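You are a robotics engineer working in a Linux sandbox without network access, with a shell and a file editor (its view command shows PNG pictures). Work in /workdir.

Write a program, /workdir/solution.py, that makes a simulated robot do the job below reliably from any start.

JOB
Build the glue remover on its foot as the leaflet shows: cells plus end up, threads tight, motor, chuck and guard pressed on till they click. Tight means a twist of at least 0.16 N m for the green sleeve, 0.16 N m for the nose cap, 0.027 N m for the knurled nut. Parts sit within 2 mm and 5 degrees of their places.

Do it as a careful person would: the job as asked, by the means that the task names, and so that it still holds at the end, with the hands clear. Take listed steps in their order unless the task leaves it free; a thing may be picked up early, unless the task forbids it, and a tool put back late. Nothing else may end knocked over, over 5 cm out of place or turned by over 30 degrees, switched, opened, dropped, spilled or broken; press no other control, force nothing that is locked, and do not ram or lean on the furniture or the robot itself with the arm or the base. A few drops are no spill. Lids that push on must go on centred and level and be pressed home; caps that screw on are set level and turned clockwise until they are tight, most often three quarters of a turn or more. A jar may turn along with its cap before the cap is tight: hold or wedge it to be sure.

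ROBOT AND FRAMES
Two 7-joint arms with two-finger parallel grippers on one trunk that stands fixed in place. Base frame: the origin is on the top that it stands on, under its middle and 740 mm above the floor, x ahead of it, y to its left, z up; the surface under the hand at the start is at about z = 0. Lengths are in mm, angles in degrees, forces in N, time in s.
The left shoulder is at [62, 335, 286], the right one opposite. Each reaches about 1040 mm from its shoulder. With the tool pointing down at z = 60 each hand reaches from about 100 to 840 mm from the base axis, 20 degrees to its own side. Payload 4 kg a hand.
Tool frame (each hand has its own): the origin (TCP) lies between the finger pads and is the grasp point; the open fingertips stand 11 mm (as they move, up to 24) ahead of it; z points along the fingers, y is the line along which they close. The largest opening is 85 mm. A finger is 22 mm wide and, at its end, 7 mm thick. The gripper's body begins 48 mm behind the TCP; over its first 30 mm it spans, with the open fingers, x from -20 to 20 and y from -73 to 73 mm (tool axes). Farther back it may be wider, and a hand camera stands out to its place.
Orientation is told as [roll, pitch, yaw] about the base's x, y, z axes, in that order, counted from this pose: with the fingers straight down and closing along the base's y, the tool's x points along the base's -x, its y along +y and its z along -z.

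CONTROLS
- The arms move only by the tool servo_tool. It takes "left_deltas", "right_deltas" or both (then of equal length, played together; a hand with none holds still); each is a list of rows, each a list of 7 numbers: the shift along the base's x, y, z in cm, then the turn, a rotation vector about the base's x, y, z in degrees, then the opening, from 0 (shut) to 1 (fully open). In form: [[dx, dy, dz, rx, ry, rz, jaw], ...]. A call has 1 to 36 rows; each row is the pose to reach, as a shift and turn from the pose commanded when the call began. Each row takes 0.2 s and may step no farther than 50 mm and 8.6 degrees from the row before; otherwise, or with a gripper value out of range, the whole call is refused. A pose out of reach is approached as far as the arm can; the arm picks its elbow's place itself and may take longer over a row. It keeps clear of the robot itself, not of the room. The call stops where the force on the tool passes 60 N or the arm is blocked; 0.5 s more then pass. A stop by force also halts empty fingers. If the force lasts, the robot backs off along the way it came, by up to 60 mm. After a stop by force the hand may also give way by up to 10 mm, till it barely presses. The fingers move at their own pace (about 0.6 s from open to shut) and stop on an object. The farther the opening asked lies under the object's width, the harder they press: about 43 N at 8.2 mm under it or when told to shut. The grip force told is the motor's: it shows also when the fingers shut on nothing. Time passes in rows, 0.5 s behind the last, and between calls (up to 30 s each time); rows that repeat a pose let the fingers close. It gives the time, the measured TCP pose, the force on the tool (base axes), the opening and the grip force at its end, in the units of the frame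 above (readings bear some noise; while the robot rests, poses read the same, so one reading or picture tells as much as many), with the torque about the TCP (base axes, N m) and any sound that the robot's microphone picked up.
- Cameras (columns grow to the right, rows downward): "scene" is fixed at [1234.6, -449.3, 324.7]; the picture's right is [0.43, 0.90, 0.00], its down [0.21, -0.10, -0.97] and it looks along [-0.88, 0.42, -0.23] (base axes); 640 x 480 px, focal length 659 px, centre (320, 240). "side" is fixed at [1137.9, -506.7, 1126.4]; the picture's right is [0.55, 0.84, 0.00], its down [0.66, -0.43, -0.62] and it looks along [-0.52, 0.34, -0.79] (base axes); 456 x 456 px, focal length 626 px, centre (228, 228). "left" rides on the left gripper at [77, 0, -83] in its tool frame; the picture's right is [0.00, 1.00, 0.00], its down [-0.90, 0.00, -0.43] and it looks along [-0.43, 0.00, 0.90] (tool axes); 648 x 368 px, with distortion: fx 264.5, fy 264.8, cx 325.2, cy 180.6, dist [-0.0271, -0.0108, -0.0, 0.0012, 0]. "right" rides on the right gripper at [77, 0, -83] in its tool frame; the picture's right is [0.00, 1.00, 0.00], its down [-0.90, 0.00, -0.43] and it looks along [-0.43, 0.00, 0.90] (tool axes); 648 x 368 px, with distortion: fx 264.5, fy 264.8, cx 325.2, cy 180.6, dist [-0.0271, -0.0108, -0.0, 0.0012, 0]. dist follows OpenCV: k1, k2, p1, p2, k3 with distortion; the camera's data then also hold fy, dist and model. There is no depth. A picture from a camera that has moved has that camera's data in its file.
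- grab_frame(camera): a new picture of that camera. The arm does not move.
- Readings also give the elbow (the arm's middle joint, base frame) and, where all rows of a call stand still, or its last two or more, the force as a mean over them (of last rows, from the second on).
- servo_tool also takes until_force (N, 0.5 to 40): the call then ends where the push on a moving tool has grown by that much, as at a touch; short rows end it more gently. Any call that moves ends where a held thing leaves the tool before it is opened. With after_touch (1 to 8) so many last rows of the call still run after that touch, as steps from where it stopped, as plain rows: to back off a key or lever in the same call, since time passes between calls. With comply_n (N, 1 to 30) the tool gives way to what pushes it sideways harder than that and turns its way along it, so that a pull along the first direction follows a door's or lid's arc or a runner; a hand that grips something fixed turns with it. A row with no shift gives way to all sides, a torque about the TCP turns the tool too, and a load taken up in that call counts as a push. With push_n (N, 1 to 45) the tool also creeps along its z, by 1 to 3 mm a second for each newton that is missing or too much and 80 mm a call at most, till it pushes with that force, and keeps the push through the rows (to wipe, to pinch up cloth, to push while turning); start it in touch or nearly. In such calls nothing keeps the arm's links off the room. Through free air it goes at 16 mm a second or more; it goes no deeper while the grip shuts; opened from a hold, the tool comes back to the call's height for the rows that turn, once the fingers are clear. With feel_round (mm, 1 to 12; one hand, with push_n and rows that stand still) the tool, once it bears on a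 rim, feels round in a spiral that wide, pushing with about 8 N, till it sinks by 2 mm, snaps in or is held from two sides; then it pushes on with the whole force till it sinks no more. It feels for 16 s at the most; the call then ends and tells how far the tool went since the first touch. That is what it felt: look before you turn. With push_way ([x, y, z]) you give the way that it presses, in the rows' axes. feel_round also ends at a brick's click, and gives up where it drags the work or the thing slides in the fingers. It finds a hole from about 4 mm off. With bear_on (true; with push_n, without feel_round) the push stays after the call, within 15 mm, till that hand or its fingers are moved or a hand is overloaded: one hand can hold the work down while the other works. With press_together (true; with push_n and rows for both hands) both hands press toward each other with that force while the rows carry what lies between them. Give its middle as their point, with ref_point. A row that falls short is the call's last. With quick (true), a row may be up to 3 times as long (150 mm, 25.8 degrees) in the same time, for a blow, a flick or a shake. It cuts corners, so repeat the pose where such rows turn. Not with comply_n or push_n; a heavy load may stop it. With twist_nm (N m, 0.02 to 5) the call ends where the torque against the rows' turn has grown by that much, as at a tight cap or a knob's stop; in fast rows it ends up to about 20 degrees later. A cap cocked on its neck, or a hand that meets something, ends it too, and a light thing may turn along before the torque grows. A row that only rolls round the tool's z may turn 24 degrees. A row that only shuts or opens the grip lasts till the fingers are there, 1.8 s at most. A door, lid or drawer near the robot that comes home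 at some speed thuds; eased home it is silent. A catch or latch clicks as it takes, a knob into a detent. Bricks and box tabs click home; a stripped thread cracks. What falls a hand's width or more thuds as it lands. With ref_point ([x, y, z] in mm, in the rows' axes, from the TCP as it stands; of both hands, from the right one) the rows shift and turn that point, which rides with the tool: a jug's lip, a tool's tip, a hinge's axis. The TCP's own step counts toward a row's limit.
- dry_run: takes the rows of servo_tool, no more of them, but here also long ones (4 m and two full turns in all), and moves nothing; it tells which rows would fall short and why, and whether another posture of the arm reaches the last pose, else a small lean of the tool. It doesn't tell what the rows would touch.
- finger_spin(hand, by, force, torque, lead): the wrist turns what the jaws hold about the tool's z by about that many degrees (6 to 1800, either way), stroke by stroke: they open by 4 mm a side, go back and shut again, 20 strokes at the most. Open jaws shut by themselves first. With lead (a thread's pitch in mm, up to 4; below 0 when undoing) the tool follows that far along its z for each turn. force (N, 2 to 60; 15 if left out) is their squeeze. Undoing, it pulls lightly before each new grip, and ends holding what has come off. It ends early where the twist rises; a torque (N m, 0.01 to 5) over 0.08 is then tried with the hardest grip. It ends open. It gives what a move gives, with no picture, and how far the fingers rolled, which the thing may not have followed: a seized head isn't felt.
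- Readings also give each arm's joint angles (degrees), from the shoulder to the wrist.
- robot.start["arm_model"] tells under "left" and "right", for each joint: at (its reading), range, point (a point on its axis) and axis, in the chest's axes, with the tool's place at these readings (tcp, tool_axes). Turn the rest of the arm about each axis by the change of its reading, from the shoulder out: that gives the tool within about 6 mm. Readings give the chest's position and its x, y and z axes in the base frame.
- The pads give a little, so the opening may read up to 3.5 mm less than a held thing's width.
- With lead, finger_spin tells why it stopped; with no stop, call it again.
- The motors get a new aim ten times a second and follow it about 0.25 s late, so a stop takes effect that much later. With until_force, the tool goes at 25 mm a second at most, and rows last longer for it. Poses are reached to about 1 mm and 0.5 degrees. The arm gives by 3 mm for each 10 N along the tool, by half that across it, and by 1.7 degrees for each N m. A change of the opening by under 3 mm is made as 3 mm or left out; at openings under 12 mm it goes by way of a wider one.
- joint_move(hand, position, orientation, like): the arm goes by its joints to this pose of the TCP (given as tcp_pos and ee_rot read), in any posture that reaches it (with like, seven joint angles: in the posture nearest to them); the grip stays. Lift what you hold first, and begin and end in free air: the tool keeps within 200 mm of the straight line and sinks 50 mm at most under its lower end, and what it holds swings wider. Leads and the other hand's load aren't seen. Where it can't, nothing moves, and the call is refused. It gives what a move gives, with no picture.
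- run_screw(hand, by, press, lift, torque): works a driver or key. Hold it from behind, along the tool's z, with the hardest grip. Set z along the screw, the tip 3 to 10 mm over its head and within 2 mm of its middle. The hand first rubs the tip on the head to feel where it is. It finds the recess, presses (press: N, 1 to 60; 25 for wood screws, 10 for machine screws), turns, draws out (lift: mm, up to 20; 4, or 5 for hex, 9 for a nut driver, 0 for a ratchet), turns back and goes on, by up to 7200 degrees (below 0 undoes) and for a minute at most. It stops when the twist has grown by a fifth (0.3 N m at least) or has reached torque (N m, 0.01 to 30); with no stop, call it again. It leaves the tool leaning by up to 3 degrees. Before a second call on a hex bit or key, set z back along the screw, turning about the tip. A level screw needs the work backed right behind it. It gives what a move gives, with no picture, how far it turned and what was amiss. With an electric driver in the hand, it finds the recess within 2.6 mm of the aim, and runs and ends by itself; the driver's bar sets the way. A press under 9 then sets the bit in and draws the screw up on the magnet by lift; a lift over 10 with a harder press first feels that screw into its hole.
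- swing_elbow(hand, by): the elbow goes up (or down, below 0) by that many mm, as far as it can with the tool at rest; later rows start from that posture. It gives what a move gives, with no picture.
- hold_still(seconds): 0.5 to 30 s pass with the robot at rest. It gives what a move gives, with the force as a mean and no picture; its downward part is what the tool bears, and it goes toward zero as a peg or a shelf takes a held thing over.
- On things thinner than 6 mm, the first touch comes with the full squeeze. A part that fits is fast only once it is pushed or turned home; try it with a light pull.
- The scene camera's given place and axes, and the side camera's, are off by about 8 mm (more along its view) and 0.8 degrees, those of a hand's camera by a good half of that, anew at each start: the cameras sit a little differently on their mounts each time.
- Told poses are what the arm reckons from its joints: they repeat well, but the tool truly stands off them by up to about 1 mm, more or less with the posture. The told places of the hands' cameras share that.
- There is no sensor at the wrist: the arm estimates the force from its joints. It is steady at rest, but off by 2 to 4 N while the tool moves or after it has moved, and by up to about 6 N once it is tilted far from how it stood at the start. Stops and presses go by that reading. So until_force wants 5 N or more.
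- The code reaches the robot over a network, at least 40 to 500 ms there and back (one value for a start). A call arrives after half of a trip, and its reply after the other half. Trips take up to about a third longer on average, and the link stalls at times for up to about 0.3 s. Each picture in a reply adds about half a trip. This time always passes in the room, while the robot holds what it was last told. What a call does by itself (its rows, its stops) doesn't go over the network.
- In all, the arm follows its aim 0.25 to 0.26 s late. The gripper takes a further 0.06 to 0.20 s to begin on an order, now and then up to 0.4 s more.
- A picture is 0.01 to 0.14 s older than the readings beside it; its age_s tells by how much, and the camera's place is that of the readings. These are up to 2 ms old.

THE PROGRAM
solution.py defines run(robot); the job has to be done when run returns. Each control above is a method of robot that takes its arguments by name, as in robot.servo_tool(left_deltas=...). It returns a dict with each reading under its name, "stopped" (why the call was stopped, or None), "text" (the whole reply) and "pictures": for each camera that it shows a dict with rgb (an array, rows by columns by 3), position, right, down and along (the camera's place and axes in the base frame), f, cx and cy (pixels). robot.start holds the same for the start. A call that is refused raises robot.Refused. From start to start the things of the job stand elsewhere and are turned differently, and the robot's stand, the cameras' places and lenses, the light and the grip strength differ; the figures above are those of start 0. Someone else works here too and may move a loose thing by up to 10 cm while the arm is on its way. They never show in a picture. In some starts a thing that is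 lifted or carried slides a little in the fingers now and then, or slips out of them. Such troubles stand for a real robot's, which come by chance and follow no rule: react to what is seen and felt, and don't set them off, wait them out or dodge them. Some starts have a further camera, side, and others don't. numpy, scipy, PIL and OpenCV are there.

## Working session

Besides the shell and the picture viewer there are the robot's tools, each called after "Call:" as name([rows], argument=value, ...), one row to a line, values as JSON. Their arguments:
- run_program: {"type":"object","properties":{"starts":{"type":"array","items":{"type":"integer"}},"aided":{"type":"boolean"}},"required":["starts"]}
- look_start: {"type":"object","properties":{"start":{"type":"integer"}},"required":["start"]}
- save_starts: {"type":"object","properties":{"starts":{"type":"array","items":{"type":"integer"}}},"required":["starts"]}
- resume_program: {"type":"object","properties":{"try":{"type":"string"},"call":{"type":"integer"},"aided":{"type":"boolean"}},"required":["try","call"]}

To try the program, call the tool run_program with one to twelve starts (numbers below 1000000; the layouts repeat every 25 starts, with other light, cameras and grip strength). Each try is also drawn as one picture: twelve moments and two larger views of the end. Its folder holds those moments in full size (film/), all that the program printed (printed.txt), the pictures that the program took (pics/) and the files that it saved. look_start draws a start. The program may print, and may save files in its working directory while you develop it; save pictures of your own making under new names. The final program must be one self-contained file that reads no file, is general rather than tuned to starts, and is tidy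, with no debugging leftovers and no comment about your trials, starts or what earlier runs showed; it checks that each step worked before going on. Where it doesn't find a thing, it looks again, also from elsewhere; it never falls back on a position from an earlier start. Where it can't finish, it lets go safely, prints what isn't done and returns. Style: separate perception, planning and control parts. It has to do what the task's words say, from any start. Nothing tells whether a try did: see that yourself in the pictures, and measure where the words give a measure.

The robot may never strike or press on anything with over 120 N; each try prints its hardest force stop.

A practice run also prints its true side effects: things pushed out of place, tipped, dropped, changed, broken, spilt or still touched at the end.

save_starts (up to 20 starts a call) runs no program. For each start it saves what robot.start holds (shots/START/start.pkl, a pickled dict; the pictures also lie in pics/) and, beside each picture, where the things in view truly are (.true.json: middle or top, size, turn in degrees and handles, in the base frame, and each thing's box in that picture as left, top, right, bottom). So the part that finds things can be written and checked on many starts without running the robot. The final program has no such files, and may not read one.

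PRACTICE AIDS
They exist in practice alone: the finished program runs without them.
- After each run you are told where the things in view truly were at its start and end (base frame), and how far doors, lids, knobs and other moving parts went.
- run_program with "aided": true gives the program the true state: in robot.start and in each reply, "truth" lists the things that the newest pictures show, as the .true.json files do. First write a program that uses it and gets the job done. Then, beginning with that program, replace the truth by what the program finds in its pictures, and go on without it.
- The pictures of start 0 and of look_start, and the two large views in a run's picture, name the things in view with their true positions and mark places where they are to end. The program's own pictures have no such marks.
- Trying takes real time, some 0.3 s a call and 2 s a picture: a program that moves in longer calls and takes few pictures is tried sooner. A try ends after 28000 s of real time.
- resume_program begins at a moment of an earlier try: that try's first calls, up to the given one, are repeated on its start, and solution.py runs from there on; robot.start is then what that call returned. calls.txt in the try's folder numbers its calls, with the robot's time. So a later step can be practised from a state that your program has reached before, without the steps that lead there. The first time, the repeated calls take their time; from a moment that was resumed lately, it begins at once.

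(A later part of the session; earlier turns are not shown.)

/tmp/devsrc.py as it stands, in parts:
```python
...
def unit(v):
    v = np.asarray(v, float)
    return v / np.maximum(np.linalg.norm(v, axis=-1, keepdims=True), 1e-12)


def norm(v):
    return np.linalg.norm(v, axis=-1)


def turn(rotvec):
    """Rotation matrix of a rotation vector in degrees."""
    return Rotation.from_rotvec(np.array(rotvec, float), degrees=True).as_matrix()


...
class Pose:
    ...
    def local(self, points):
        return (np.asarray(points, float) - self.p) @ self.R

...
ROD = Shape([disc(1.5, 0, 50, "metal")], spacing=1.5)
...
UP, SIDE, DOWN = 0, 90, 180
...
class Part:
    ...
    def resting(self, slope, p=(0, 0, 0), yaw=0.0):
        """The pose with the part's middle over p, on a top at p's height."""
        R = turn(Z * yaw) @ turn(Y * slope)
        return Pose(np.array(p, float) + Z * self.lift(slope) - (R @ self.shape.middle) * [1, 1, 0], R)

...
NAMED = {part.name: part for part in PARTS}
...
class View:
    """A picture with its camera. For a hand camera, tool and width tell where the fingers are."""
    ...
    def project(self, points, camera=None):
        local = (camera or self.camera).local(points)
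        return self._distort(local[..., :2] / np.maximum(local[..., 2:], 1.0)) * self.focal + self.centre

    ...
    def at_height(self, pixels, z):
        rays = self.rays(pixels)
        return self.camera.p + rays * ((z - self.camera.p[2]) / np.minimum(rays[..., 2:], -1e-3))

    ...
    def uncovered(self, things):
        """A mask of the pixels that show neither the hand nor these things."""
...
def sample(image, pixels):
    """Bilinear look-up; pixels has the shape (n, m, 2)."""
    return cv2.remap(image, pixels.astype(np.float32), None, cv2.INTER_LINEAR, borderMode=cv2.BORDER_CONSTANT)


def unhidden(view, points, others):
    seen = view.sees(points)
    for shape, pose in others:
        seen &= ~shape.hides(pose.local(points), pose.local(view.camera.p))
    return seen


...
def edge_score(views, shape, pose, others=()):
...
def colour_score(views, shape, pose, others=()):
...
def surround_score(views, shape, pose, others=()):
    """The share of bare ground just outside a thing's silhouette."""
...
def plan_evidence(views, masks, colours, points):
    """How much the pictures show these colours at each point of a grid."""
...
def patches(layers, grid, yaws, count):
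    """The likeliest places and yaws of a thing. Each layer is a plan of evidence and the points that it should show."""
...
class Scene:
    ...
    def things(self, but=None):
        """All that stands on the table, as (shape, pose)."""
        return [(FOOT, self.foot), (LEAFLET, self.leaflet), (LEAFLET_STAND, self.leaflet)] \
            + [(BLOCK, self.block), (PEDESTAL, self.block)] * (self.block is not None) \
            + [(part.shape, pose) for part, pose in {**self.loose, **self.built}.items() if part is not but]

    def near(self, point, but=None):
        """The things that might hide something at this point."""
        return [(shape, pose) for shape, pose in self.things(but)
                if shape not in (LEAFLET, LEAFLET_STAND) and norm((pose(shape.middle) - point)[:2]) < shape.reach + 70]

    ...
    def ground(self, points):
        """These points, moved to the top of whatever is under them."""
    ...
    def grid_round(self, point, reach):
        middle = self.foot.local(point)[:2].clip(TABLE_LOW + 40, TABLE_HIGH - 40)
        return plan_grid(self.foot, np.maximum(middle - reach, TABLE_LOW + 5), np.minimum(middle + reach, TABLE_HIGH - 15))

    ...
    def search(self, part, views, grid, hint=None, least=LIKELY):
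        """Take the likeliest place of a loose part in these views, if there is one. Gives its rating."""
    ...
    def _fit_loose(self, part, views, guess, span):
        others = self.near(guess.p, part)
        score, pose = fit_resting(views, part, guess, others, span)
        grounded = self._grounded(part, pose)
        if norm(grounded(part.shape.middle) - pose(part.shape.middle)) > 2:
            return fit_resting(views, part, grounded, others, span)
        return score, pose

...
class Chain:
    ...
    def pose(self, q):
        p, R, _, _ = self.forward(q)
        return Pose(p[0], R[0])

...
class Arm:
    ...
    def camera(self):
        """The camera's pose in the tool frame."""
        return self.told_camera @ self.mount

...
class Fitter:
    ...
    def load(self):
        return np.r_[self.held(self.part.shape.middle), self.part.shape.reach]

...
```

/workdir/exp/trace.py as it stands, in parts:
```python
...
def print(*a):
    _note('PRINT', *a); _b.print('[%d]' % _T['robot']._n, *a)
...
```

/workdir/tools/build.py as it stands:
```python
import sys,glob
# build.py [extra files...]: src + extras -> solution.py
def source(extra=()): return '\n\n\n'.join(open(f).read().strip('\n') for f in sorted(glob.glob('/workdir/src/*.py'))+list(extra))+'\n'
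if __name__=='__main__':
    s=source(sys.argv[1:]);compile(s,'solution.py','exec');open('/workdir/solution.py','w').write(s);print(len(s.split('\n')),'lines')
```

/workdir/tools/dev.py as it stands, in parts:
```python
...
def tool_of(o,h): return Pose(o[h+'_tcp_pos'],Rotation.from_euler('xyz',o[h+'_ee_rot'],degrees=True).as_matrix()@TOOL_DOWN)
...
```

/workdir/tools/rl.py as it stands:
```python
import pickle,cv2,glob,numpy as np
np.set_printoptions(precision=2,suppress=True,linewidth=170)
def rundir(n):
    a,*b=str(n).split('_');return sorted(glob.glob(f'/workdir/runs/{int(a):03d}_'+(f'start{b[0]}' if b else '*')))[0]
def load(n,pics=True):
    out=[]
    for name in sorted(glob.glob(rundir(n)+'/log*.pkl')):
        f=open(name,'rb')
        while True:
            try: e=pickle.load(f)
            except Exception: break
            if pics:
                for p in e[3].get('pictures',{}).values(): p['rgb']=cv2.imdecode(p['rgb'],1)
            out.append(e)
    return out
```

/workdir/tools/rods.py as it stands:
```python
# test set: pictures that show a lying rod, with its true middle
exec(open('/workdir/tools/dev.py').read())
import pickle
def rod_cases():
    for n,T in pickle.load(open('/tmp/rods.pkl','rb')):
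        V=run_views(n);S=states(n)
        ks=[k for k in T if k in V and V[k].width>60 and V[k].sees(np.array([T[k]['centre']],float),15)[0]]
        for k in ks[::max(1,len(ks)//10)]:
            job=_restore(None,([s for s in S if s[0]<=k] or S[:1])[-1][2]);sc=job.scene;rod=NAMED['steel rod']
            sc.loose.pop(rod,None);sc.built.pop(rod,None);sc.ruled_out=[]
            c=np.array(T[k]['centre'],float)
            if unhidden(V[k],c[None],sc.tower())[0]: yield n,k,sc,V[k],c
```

View /workdir/v/a.png

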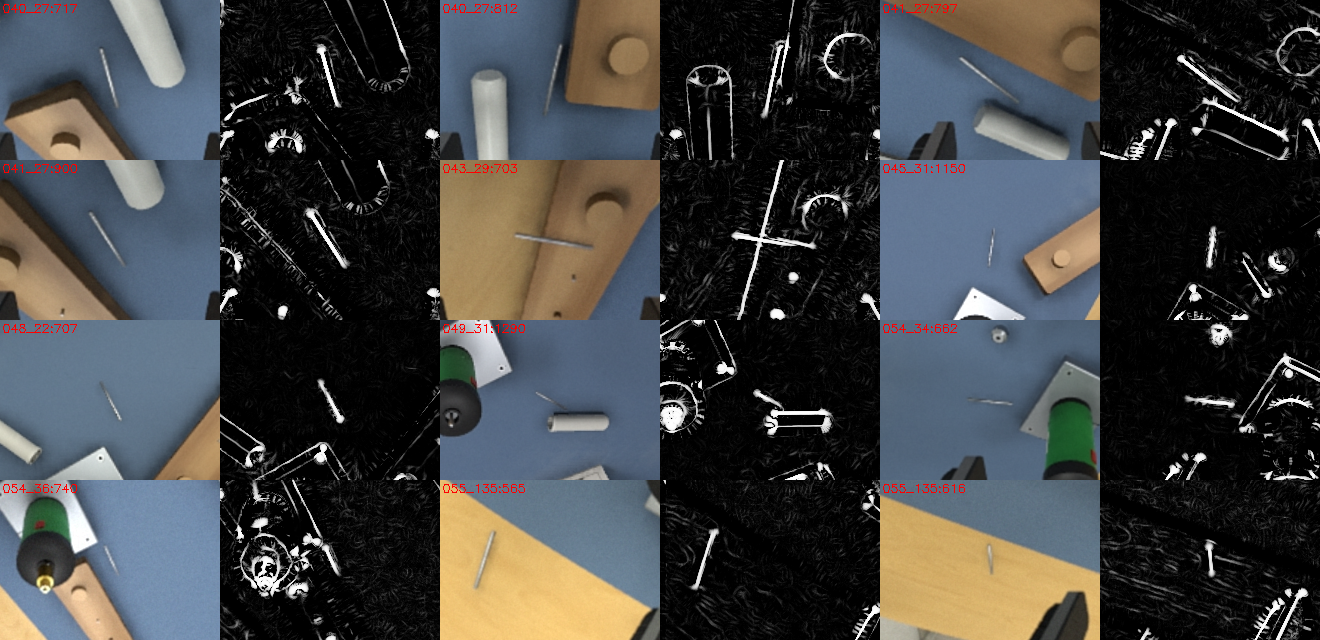

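```bash
cd /workdir && cat > /tmp/a.py <<'EOF'
exec(open('/workdir/tools/rods.py').read())
C=list(rod_cases());rod=NAMED['steel rod']
def ridge(level,pixels,along):
    across=along@np.array([[0,1],[-1,0]])
    middle,left,right=(sum(sample(level,pixels+k*along+side*across) for k in (-3,-1.5,0,1.5,3))/5 for side in (0,-4.5,4.5))
    depth=np.maximum(np.sqrt(np.maximum(((middle-left)*(middle-right)).sum(-1),0))-0.6*norm(left-right),0)
    return depth**2/(depth**2+.08**2)
def streaks(v):
    if not hasattr(v,'st'):
        level=np.log(v.rgb+10);grid=np.dstack(np.meshgrid(*(np.arange(n,dtype=np.float32) for n in v.size)))
        v.st=np.max([ridge(level,grid,turn(Z*a)[:2,0].astype(np.float32)) for a in range(0,180,15)],0).astype(np.float32)
    return v.st
_l=View.likeness
View.likeness=lambda v,c: streaks(v) if c=='streak' else _l(v,c)
def feats(v,pose,others):
    level=np.log(v.rgb+10);out=[]
    along=unit(v.project(pose(Z*50))-v.project(pose.p));across=along@np.array([[0,1],[-1,0]])
    for zs in (np.linspace(2,48,24),-np.linspace(7,23,9),50+np.linspace(7,23,9)):
        p=pose(np.outer(zs,Z));seen=unhidden(v,p,others);px=v.project(p)[:,None]+np.array([-1,0,1])[:,None]*across
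        out.append(ridge(level,px,along).max(1)@seen/(seen.sum()+.1))
        if len(out)==1: out.append(seen.mean())
    return out
rows=[]
for n,k,sc,v,c in C:
    grid=sc.grid_round(v.at_height(v.centre,0),300)
    masks=[v.uncovered([t for t in sc.things(rod) if t[1] is not sc.block]+sc.posts)]
    ev=plan_evidence([v],masks,('streak',),sc.ground(grid)+Z*1.5)
    for rank,(p,yaw) in enumerate(patches([(ev,rod.resting(SIDE)(ROD.points))],grid,np.arange(0,180,5),8)):
        g=rod.resting(SIDE,sc.ground(p),yaw);s,pose=sc._fit_loose(rod,[v],g,6);o=sc.near(pose.p,rod)
        rows.append((n,k,rank,norm((pose(ROD.middle)-c)[:2]),norm(v.camera.p-c),s,edge_score([v],ROD,pose,o),colour_score([v],ROD,pose,o),surround_score([v],ROD,pose,o),*feats(v,pose,o),norm((g(ROD.middle)-c)[:2]),*sc.foot.local(pose(ROD.middle))))
pickle.dump(rows,open('/tmp/rows.pkl','wb'))
EOF
time OMP_NUM_THREADS=1 python3 /tmp/a.py; cat > /tmp/b.py <<'EOF'
import pickle,numpy as np
np.set_printoptions(precision=2,suppress=True,linewidth=170)
R=pickle.load(open('/tmp/rows.pkl','rb'));A=np.array([r[2:] for r in R],float);key=[r[:2] for r in R]
rank,err,dist,s,edge,col,sur,mid,seen,e1,e2,gerr=A.T[:12]
T=err<10;F=err>30
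print('cases with true cand',len({k for k,t in zip(key,T) if t}),'of',len(set(key)),'ranks',np.bincount(rank[T].astype(int)))
for nm,x in dict(s=s,edge=edge,col=col,sur=sur,mid=mid,seen=seen,ends=np.maximum(e1,e2)).items(): print(nm,np.percentile(x[T],[1,5,25,50,95]),np.percentile(x[F],[5,50,75,95,99]))
for nm,x in dict(old=s,a=(mid-np.maximum(e1,e2))*seen,b=(mid-.7*np.maximum(e1,e2))*seen*sur,c=(mid-.7*np.maximum(e1,e2))*seen*sur*col**.3,d=(mid-.7*np.maximum(e1,e2))*seen*sur*np.maximum(edge,0)**.5*col**.3).items():
    ok=0
    for k in set(key):
        i=[j for j in range(len(key)) if key[j]==k];ok+=T[i[np.argmax(x[i])]]
    print(nm,ok,np.percentile(x[T],[1,5,25,50,95]),np.percentile(x[F],[50,75,95,99,100]))
print([k for k in sorted(set(key)) if not any(t for kk,t in zip(key,T) if kk==k)])
EOF
python3 /tmp/b.py
```

```text
cases with true cand 131 of 138 ranks [110  16   1   3   0   0   0   1]
s [0.25 0.3  0.44 0.5  0.63] [-0.03  0.03  0.16  0.41  0.58]
edge [0.43 0.48 0.55 0.59 0.68] [-0.01  0.24  0.41  0.62  0.71]
col [0.33 0.43 0.75 0.86 0.95] [0.   0.31 0.87 0.98 0.99]
sur [0.87 0.91 0.97 0.98 0.98] [0.51 0.92 0.96 0.97 0.98]
mid [0.43 0.67 0.88 0.93 0.98] [0.   0.   0.17 0.54 0.88]
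seen [0.47 0.83 1.   1.   1.  ] [0.   0.96 1.   1.   1.  ]
ends [0.   0.   0.   0.01 0.18] [0.   0.01 0.05 0.63 0.97]
old 109 [0.25 0.3  0.44 0.5  0.63] [0.03 0.16 0.41 0.58 0.7 ]
a 124 [0.21 0.49 0.81 0.89 0.98] [0.   0.05 0.4  0.63 0.93]
b 126 [0.19 0.52 0.79 0.87 0.96] [0.   0.05 0.36 0.58 0.89]
c 129 [0.17 0.47 0.71 0.81 0.94] [0.   0.02 0.26 0.45 0.68]
d 129 [0.12 0.33 0.53 0.62 0.75] [0.   0.   0.16 0.31 0.48]
[('040_27', 753), ('040_27', 793), ('041_27', 839), ('041_27', 863), ('042_27', 780), ('044_30', 767), ('049_31', 860)]
real	4m33.952s
user	4m59.732s
sys	0m12.396s
```

```bash
cd /workdir && cat tools/feel.py | head -30; cat > /tmp/a.py <<'EOF'
exec(open('/workdir/tools/dev.py').read())
import re
from collections import defaultdict
out=defaultdict(list)
for d in sorted(glob.glob('runs/05[0345]_*')):
    n=d[5:8]+'_'+d.split('start')[-1];L={e[0]:e[3] for e in load(n,False)};lines=open(d+'/trace.txt').read().split('\n')
    for i,l in enumerate(lines):
        if m:=re.search(r'fit_held\(([a-z ]+),.*-> \(([^)]*)\)',l): part,held=m[1],np.array(eval(m[2]))
        if m:=re.search(r'> take\(.*?,Carry\(\S+ (\w+)',l): side=m[1]
        if m:=re.search(r'> _feel_in\(\(([^)]*)\)',l): seat=np.array(eval(m[1]));k0=int(l.split()[0]);cocked=any('cocked' in x for x in lines[i-2:i+2])
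        if '< _feel_in' in l:
            k=int(l.split()[0]);p=tool_of(L[k],side)(held)-seat
            nxt=next((x for x in lines[i:] if '< sits' in x or 'Setback' in x),'')
            out[part].append((n,k-k0,'True' in l,'sits -> True' in nxt,cocked,norm(p[:2]),p[2]+NAMED[part].heights.lodged))
for part,R in out.items():
    G=np.array([r[5:] for r in R if r[2] and r[3] and not r[4]]);print(part,len(G),'lat',np.percentile(G[:,0],[50,90,100]),'h',np.percentile(G[:,1],[0,50,90,100]),NAMED[part].heights.caught)
    for r in R:
        if r[2] and not r[3]: print('    false in',r[0],r[1],'cocked'*r[4],np.round(r[5:],1))
print([(round(r[5],1),round(r[6])) for r in out['steel rod'] if r[3]])
EOF
OMP_NUM_THREADS=1 python3 /tmp/a.py | sed 's/np.float64//g'
```

```text
# feel.py RUN...: what each insertion needed
exec(open('/workdir/tools/insp.py').read().split("if __name__")[0])
S=collections.defaultdict(list)
for n in runs_of(sys.argv[1:]):
    cur=None
    for l in open(rundir(n)+'/trace.txt'):
        if m:=re.search('===== (.*)',l): part=m[1]
        if '> _feel_in' in l: cur=''
        elif cur is not None and 'feel_round' in l: cur+='F'
        elif cur is not None and 'play([9]' in l and 'push_n' in l: cur+='t'
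        elif cur is not None and 'push_n' in l: cur+='p'
        elif '< _feel_in' in l: S[part].append((cur+('' if 'True' in l else '!'),n));cur=None
for p in PARTS: v=S[p.name];print('%-15s'%p.name,sum(c=='p' for c,_ in v),'of',len(v),' '.join('%s:%s'%(n,c) for c,n in v if c!='p'))Traceback (most recent call last):
  File "/tmp/a.py", line 12, in <module>
    k=int(l.split()[0]);p=tool_of(L[k],side)(held)-seat
                                       ^^^^
NameError: name 'side' is not defined. Did you mean: 'slice'?
```

```bash
cd /workdir; ls; wc -l src/*.py
```

```text
exp
keep
pics
runs
shots
solution.py
src
start0
tools
v
    11 src/00_head.py
   106 src/10_geometry.py
   189 src/20_shapes.py
   156 src/25_parts.py
   319 src/30_vision.py
   251 src/35_search.py
   265 src/40_scene.py
   207 src/50_kinematics.py
    39 src/60_planning.py
   290 src/62_grasps.py
   133 src/70_control.py
   272 src/80_looking.py
   290 src/85_handling.py
   208 src/90_job.py
  2736 total
```

```bash
cd /workdir; cat src/00_head.py src/10_geometry.py src/25_parts.py
```

```text
"""Builds the glue remover on its foot. Lengths are in mm, angles in degrees, forces in N."""

import itertools
from collections import namedtuple

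import cv2
import numpy as np
from scipy.ndimage import gaussian_filter1d
from scipy.optimize import least_squares
from scipy.spatial import cKDTree
from scipy.spatial.transform import Rotation
# ======================================================================================
# Geometry
# ======================================================================================

X, Y, Z = np.eye(3)
TOOL_DOWN = np.diag([-1.0, 1.0, -1.0])


def unit(v):
    v = np.asarray(v, float)
    return v / np.maximum(np.linalg.norm(v, axis=-1, keepdims=True), 1e-12)


def norm(v):
    return np.linalg.norm(v, axis=-1)


def turn(rotvec):
    """Rotation matrix of a rotation vector in degrees."""
    return Rotation.from_rotvec(np.array(rotvec, float), degrees=True).as_matrix()


def turns_about(axis, degrees):
    """One rotation matrix for each angle."""
    K = np.cross(np.eye(3), axis)
    angle = np.radians(degrees)[:, None, None]
    return np.eye(3) + np.sin(angle) * K + (1 - np.cos(angle)) * (K @ K)


def rotvec(R):
    return Rotation.from_matrix(R).as_rotvec(degrees=True)


def angles_of(R):
    """Roll, pitch and yaw of a rotation matrix."""
    pitch, yaw = float(np.degrees(np.arctan2(-R[2, 0], np.hypot(R[0, 0], R[1, 0])))), heading(R[:, 0])
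    return [heading(((turn(Z * yaw) @ turn(Y * pitch)).T @ R)[1:, 1]), pitch, yaw]


def heading(v):
    return float(np.degrees(np.arctan2(v[1], v[0])))


def wrap(angle, period=360.0):
    return (angle + period / 2) % period - period / 2


def angle_between(a, b):
    return float(np.degrees(np.arccos(np.clip(unit(a) @ unit(b), -1, 1))))


def swing(a, b):
    """The smallest rotation that takes direction a to direction b."""
    axis = np.cross(a, b)
    if norm(axis) < 1e-9:
        axis = np.cross(a, X if abs(unit(a)[0]) < 0.9 else Y)
    return turn(unit(axis) * angle_between(a, b))


class Pose:
    """A place p and axes R (columns). Poses chain with @, and map points when called."""

    def __init__(self, p=(0, 0, 0), R=None):
        self.p = np.array(p, float)
        self.R = np.eye(3) if R is None else np.array(R, float)

    def __matmul__(self, other):
        return Pose(self(other.p), self.R @ other.R)

    def __call__(self, points):
        return np.asarray(points, float) @ self.R.T + self.p

    def __repr__(self):
        return "(%.1f, %.1f, %.1f)" % tuple(self.p)

    @property
    def axis(self):
        return self.R[:, 2]

    @property
    def yaw(self):
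        return heading(self.R[:, 0])

    def inv(self):
        return Pose(-self.p @ self.R, self.R.T)

    def local(self, points):
        return (np.asarray(points, float) - self.p) @ self.R

    def shifted(self, shift):
        return Pose(self.p + shift, self.R)

    def turned(self, R, about=None):
        about = self.p if about is None else about
        return Pose(about + R @ (self.p - about), R @ self.R)

    def toward(self, other, share):
        return Pose(self.p + share * (other.p - self.p), turn(share * rotvec(other.R @ self.R.T)) @ self.R)

    def gap(self, other):
        """Distance and angle to another pose."""
        return float(norm(other.p - self.p)), float(norm(rotvec(other.R @ self.R.T)))


def upright(p, yaw=0.0):
    return Pose(p, turn(Z * yaw))
# ======================================================================================
# The things of the job: colours, sizes and how they fit together
# ======================================================================================

# Each colour is a mix of rows: mean and spread of its tint (see tints_of) from the mat's, and share.
TINTS = {
    "mat": [(0, 0, -.05, .025, .025, .22, .9), (0, -.01, -.65, .035, .035, .3, .1)],
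    "table": [(.38, -.61, .23, .025, .04, .22, .9), (.39, -.62, -.4, .035, .05, .3, .1)],
    "block": [(.42, -.51, .1, .04, .06, .22, .85), (.43, -.5, -.7, .04, .07, .3, .15)],
    "white": [(.2, -.24, .5, .035, .06, .25, .85), (.17, -.21, -.2, .04, .06, .3, .15)],
    "metal": [(.17, -.18, .25, .04, .04, .42, .75), (.08, -.08, -.4, .05, .05, .3, .15), (.3, -.36, -.2, .07, .12, .35, .1)],
    "black": [(.18, -.19, -1.0, .04, .05, .4, .68), (.06, -.04, -1.6, .07, .07, .45, .22), (.34, -.47, -1.4, .07, .16, .5, .1)],
    "purple": [(.36, .31, -.58, .13, .12, .33, .41), (.42, .54, -.83, .07, .07, .26, .4), (.25, .03, .03, .08, .1, .28, .19)],
    "pine": [(.02, -.33, -.11, .09, .1, .42, .3), (-.34, -.46, -.66, .13, .06, .24, .4), (-.13, -.37, -.4, .09, .05, .23, .3)],
    "green": [(-.76, -.92, -.5, .09, .07, .27, .6), (-.53, -.76, -.46, .17, .13, .45, .3), (-1.1, -1.1, -1.5, .17, .14, .42, .1)],
    "orange": [(.83, -.82, -.42, .05, .1, .35, .46), (.9, -1.03, -.7, .05, .13, .3, .28), (.71, -.55, -.22, .06, .1, .36, .26)],
    "brass": [(.4, -1.01, -.37, .05, .11, .33, .48), (.32, -.72, -.26, .06, .15, .56, .4), (.49, -1.3, -.9, .06, .21, .33, .12)]}
GROUND = ("mat", "table", "block")
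COLOURS = ["any", *TINTS]

MAT_TOP, PLATE_TOP, BLOCK_TOP = 0.3, 13.3, 16.0
SCREWS = np.array([[x, y, PLATE_TOP + 0.4] for x in (-45.25, 45.25) for y in (-28.15, 28.15)])
POCKET_OFFSET, PIN_OFFSET = 9.7, 13.0

FOOT = Shape(
    [Slab((110, 76, PLATE_TOP), Pose(Z * PLATE_TOP / 2), "metal"),
     Lathe([(0, 13.3, "any"), (23, 13.3, "black"), (23, 21, "black"), (20.2, 21, "black"),
            (20.2, 29.2, "black"), (0, 29.2, "black")])],
    [(*screw, 1.55, 3.0) for screw in SCREWS] + [(side * POCKET_OFFSET, 0, 29.3, 9.3, 0.5) for side in (-1, 1)], 3.0)
CELL = Shape(
    [Lathe([(0, 0, "purple"), (8.85, 0, "purple"), (8.85, 33.9, "purple"), (7.0, 33.9, "white"), (3.45, 33.9, "metal"),
            (3.45, 35, "metal"), (0, 35, "metal")])], spacing=1.6)
BRIDGE = Shape(
    [disc(19.7, 0, 8, "white")] + [disc(1.2, 8, 16, "brass", (0, side * PIN_OFFSET)) for side in (-1, 1)]
    + [Slab((28, 5, 0.2), Pose(Z * 8.1), "brass")],
    under_marks=[(side * POCKET_OFFSET, 0, 0, 9.2, 0.7) for side in (-1, 1)])
BOARD = Shape(
    [disc(19.5, 0, 1.6, "pine")] + [disc(3.0, 1.6, 4.2, "metal", (side * 9, 0)) for side in (-1, 1)],
    [(0, side * PIN_OFFSET, 1.6, r, 1.5) for side in (-1, 1) for r in (1.63, 3.46)],
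    under_marks=[(0, side * PIN_OFFSET, 0, 1.63, 3.0) for side in (-1, 1)])
CUP = Shape(
    [Lathe([(0, 4, "orange"), (16.2, 4, "orange"), (16.2, 0, "orange"), (19.4, 0, "orange"), (19.4, 14.9, "orange"),
            (14.9, 15, "orange"), (14.35, 14.2, "orange"), (14.35, 7.1, "orange"), (0, 7.1, "orange")])],
    [(0, side * PIN_OFFSET, 7.1, 1.6, 2.5) for side in (-1, 1)],
    under_marks=[(0, side * PIN_OFFSET, 4, 1.6, 2.5) for side in (-1, 1)])
MOTOR = Shape(
    [Lathe([(0, 0, "black"), (13.5, 0, "black"), (13.85, 3.6, "metal"), (13.85, 37.4, "metal"), (5, 38, "metal"),
            (5, 40.8, "metal"), (1.4, 40.8, "metal"), (1.4, 56.7, "metal"), (0, 56.7, "metal")])])
SLEEVE = Shape(
    [Lathe([(21, 0, "green"), (23.05, 0, "green"), (23.05, 72, "green"), (21.8, 72, "green"), (21.7, 78, "green"),
            (20.3, 78, "green")])], spacing=3.0)
CAP = Shape(
    [Lathe([(22, 0, "black"), (24, 0, "black"), (24, 11.6, "black"), (7.4, 16.3, "black"), (7.4, 18.8, "black"),
            (5.35, 18.8, "black"), (5.35, 13, "black"), (22, 8, "black")])])
CHUCK = Shape(
    [Lathe([(1.5, 0, "brass"), (5.75, 0, "brass"), (5.75, 16, "brass"), (3.8, 16, "brass"), (3.8, 22, "brass"),
            (2.9, 24, "brass"), (1.6, 24, "brass")])], spacing=1.2)
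ROD = Shape([disc(1.5, 0, 50, "metal")], spacing=1.5)
NUT = Shape(
    [Lathe([(4.2, 0, "metal"), (7.05, 0, "metal"), (7.05, 8.9, "metal"), (4.5, 11.9, "metal"), (1.6, 11.9, "black"),
            (1.6, 8, "black"), (4.2, 7, "black")])], spacing=1.0)
GUARD = Shape(
    [Lathe([(7.3, 0, "white"), (10.7, 0, "white"), (10.2, 9.8, "white"), (10.2, 67.1, "white"), (8.5, 70.1, "white"),
            (0, 70.1, "white"), (0, 68, "black"), (7.3, 68, "black")])])
BLOCK = Shape([Slab((220, 56, BLOCK_TOP), Pose(Z * BLOCK_TOP / 2), "block")], spacing=5.0)
PEDESTAL = Shape([disc(11, BLOCK_TOP, 25, "block", (-75, 0))], spacing=4.0)
LEAFLET = Shape([Slab((420, 305, 1), Pose([0, -22, 132.5], turn(X * 60.3)), "white")], spacing=8.0)
LEAFLET_STAND = Shape([Slab((420, 190, 2), Pose([0, 2, 1]), "any")], spacing=12.0)
POST = Shape([disc(56, 0, 280, "any")], spacing=12.0)

# The table top in the frame of the foot, which is bolted to it. Walls stand behind it and to its left.
TABLE_LOW, TABLE_HIGH = np.array([-700.0, -370.0]), np.array([700.0, 480.0])

# Heights of a part's bottom on its way home: it may first touch at entry, has found its way when it
# is under caught, can be let go at lodged, and ends at seat.
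Heights = namedtuple("Heights", "entry caught lodged seat")
# Fingertips this far apart press on the part at this height.
Click = namedtuple("Click", "height opening")
# The thread's pitch, the squeeze and the torque (N m) to turn it with, and the fingertips' height on the part.
# Tightening takes the loose stack under the part along by its play, an angle.
Thread = namedtuple("Thread", "pitch squeeze torque tips play", defaults=(0.0,))


# A part's slope is the angle between its axis and the vertical.
UP, SIDE, DOWN = 0, 90, 180


def slope_of(pose):
    return angle_between(pose.axis, Z)


def lies(pose):
    return abs(pose.axis[2]) < 0.7


class Part:
    """A part of the kit. The pads may hold it within band, a range of heights, but not within spared;
    in a tight spot also by its neck (heights and radius), and by its knobs (their width) when it is too
    thin to be taken off a top. It is centred on its host, or else stands offset along the foot's x.
    rests are the slopes at which it stays on a level top, a keyed part has to be turned like its host,
    and stand is its place on the parts block."""

    def __init__(self, name, shape, colours, band, heights, host=None, offset=0.0, fastening=None, spared=None,
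                 neck=None, knobs=None, rests=(UP, SIDE, DOWN), keyed=False, stand=None):
        self.name, self.shape, self.colours, self.band, self.spared = name, shape, colours, band, spared
        self.heights, self.host, self.offset, self.fastening = Heights(*heights), host, offset, fastening
        self.neck, self.knobs, self.rests, self.keyed, self.stand = neck, knobs, rests, keyed, stand
        self.radius, self.height = float(shape.solids[0].rz[:, 0].max()), float(shape.solids[0].rz[:, 1].max())
        self.centre = float(np.average(shape.points[:, 2], weights=shape.areas))
        self.flat, self.slender = self.height < self.radius, self.radius < 3
        self.plain = Shape(shape.solids[:1]) if keyed else shape
        under_skin = shape.points - 1.2 * shape.normals
        self.flesh = under_skin[shape.contains(under_skin)]
        self.rims = np.vstack([solid.rz + [abs(solid.at[0]), 0] for solid in shape.solids if isinstance(solid, Lathe)])

    def lift(self, slope):
        """How high the part's origin is when it touches a top at this slope."""
        return float((self.rims @ [np.sin(np.radians(slope)), -np.cos(np.radians(slope))]).max())

    def resting(self, slope, p=(0, 0, 0), yaw=0.0):
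        """The pose with the part's middle over p, on a top at p's height."""
        R = turn(Z * yaw) @ turn(Y * slope)
        return Pose(np.array(p, float) + Z * self.lift(slope) - (R @ self.shape.middle) * [1, 1, 0], R)

    def rest_of(self, pose):
        """The resting slope that is nearest to a pose."""
        return min(self.rests, key=lambda rest: abs(rest - slope_of(pose)))

    def leans(self, pose):
        return abs(self.rest_of(pose) - slope_of(pose)) > 4

    def reversed(self, pose):
        """The part end for end, at the same place."""
        return pose.turned(turn(pose.R[:, 1] * 180), pose(Z * self.centre))


# The parts in the order of the leaflet's steps.
PARTS = [
    Part("first cell", CELL, ("purple",), (13, 33), (30, 22, 18, 18), offset=-POCKET_OFFSET),
    Part("second cell", CELL, ("purple",), (13, 33), (42, 22, 18, 18), offset=POCKET_OFFSET),
    Part("contact bridge", BRIDGE, ("white",), (1, 8), (53, 50.5, 49, 49), rests=(UP, SIDE, 157), keyed=True),
    Part("round board", BOARD, ("pine",), (-2, 1.6), (65, 61.5, 60.5, 57), "contact bridge", knobs=24.0,
         rests=(UP, DOWN), keyed=True, stand=(-75, 0, 25)),
    Part("motor cup", CUP, ("orange",), (2, 15), (63, 59.8, 58.6, 58.6), "contact bridge", keyed=True),
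    Part("motor", MOTOR, ("metal", "black"), (10, 37), (74, 70, 67, 66), "motor cup", fastening=Click(37.6, 14.0),
         rests=(UP, SIDE)),
    Part("green sleeve", SLEEVE, ("green",), (4, 72), (76, 30, 27, 22), fastening=Thread(1.7, 20, 0.35, 64.0),
         spared=(54, 63)),
    Part("nose cap", CAP, ("black",), (2, 11.5), (102, 99.8, 98.5, 94), fastening=Thread(1.5, 20, 0.35, 2.0)),
    Part("brass chuck", CHUCK, ("brass",), (1, 16), (124, 119, 115, 114), "motor", fastening=Click(24.0, 0.0),
         neck=(17, 22, 3.8), rests=(UP, SIDE)),
    Part("steel rod", ROD, ("metal",), (17, 50), (139, 133, 124, 124), "brass chuck", rests=(UP, SIDE), stand=(85, 0, 3)),
    Part("knurled nut", NUT, ("metal",), (1, 9), (175, 134.5, 132, 130), "steel rod",
         fastening=Thread(0.7, 10, 0.05, 1.5, 7.0)),
    Part("rod guard", GUARD, ("white",), (11, 67), (175, 112.2, 111, 110), "knurled nut", fastening=Click(70.1, 0.0))]
NAMED = {part.name: part for part in PARTS}
```

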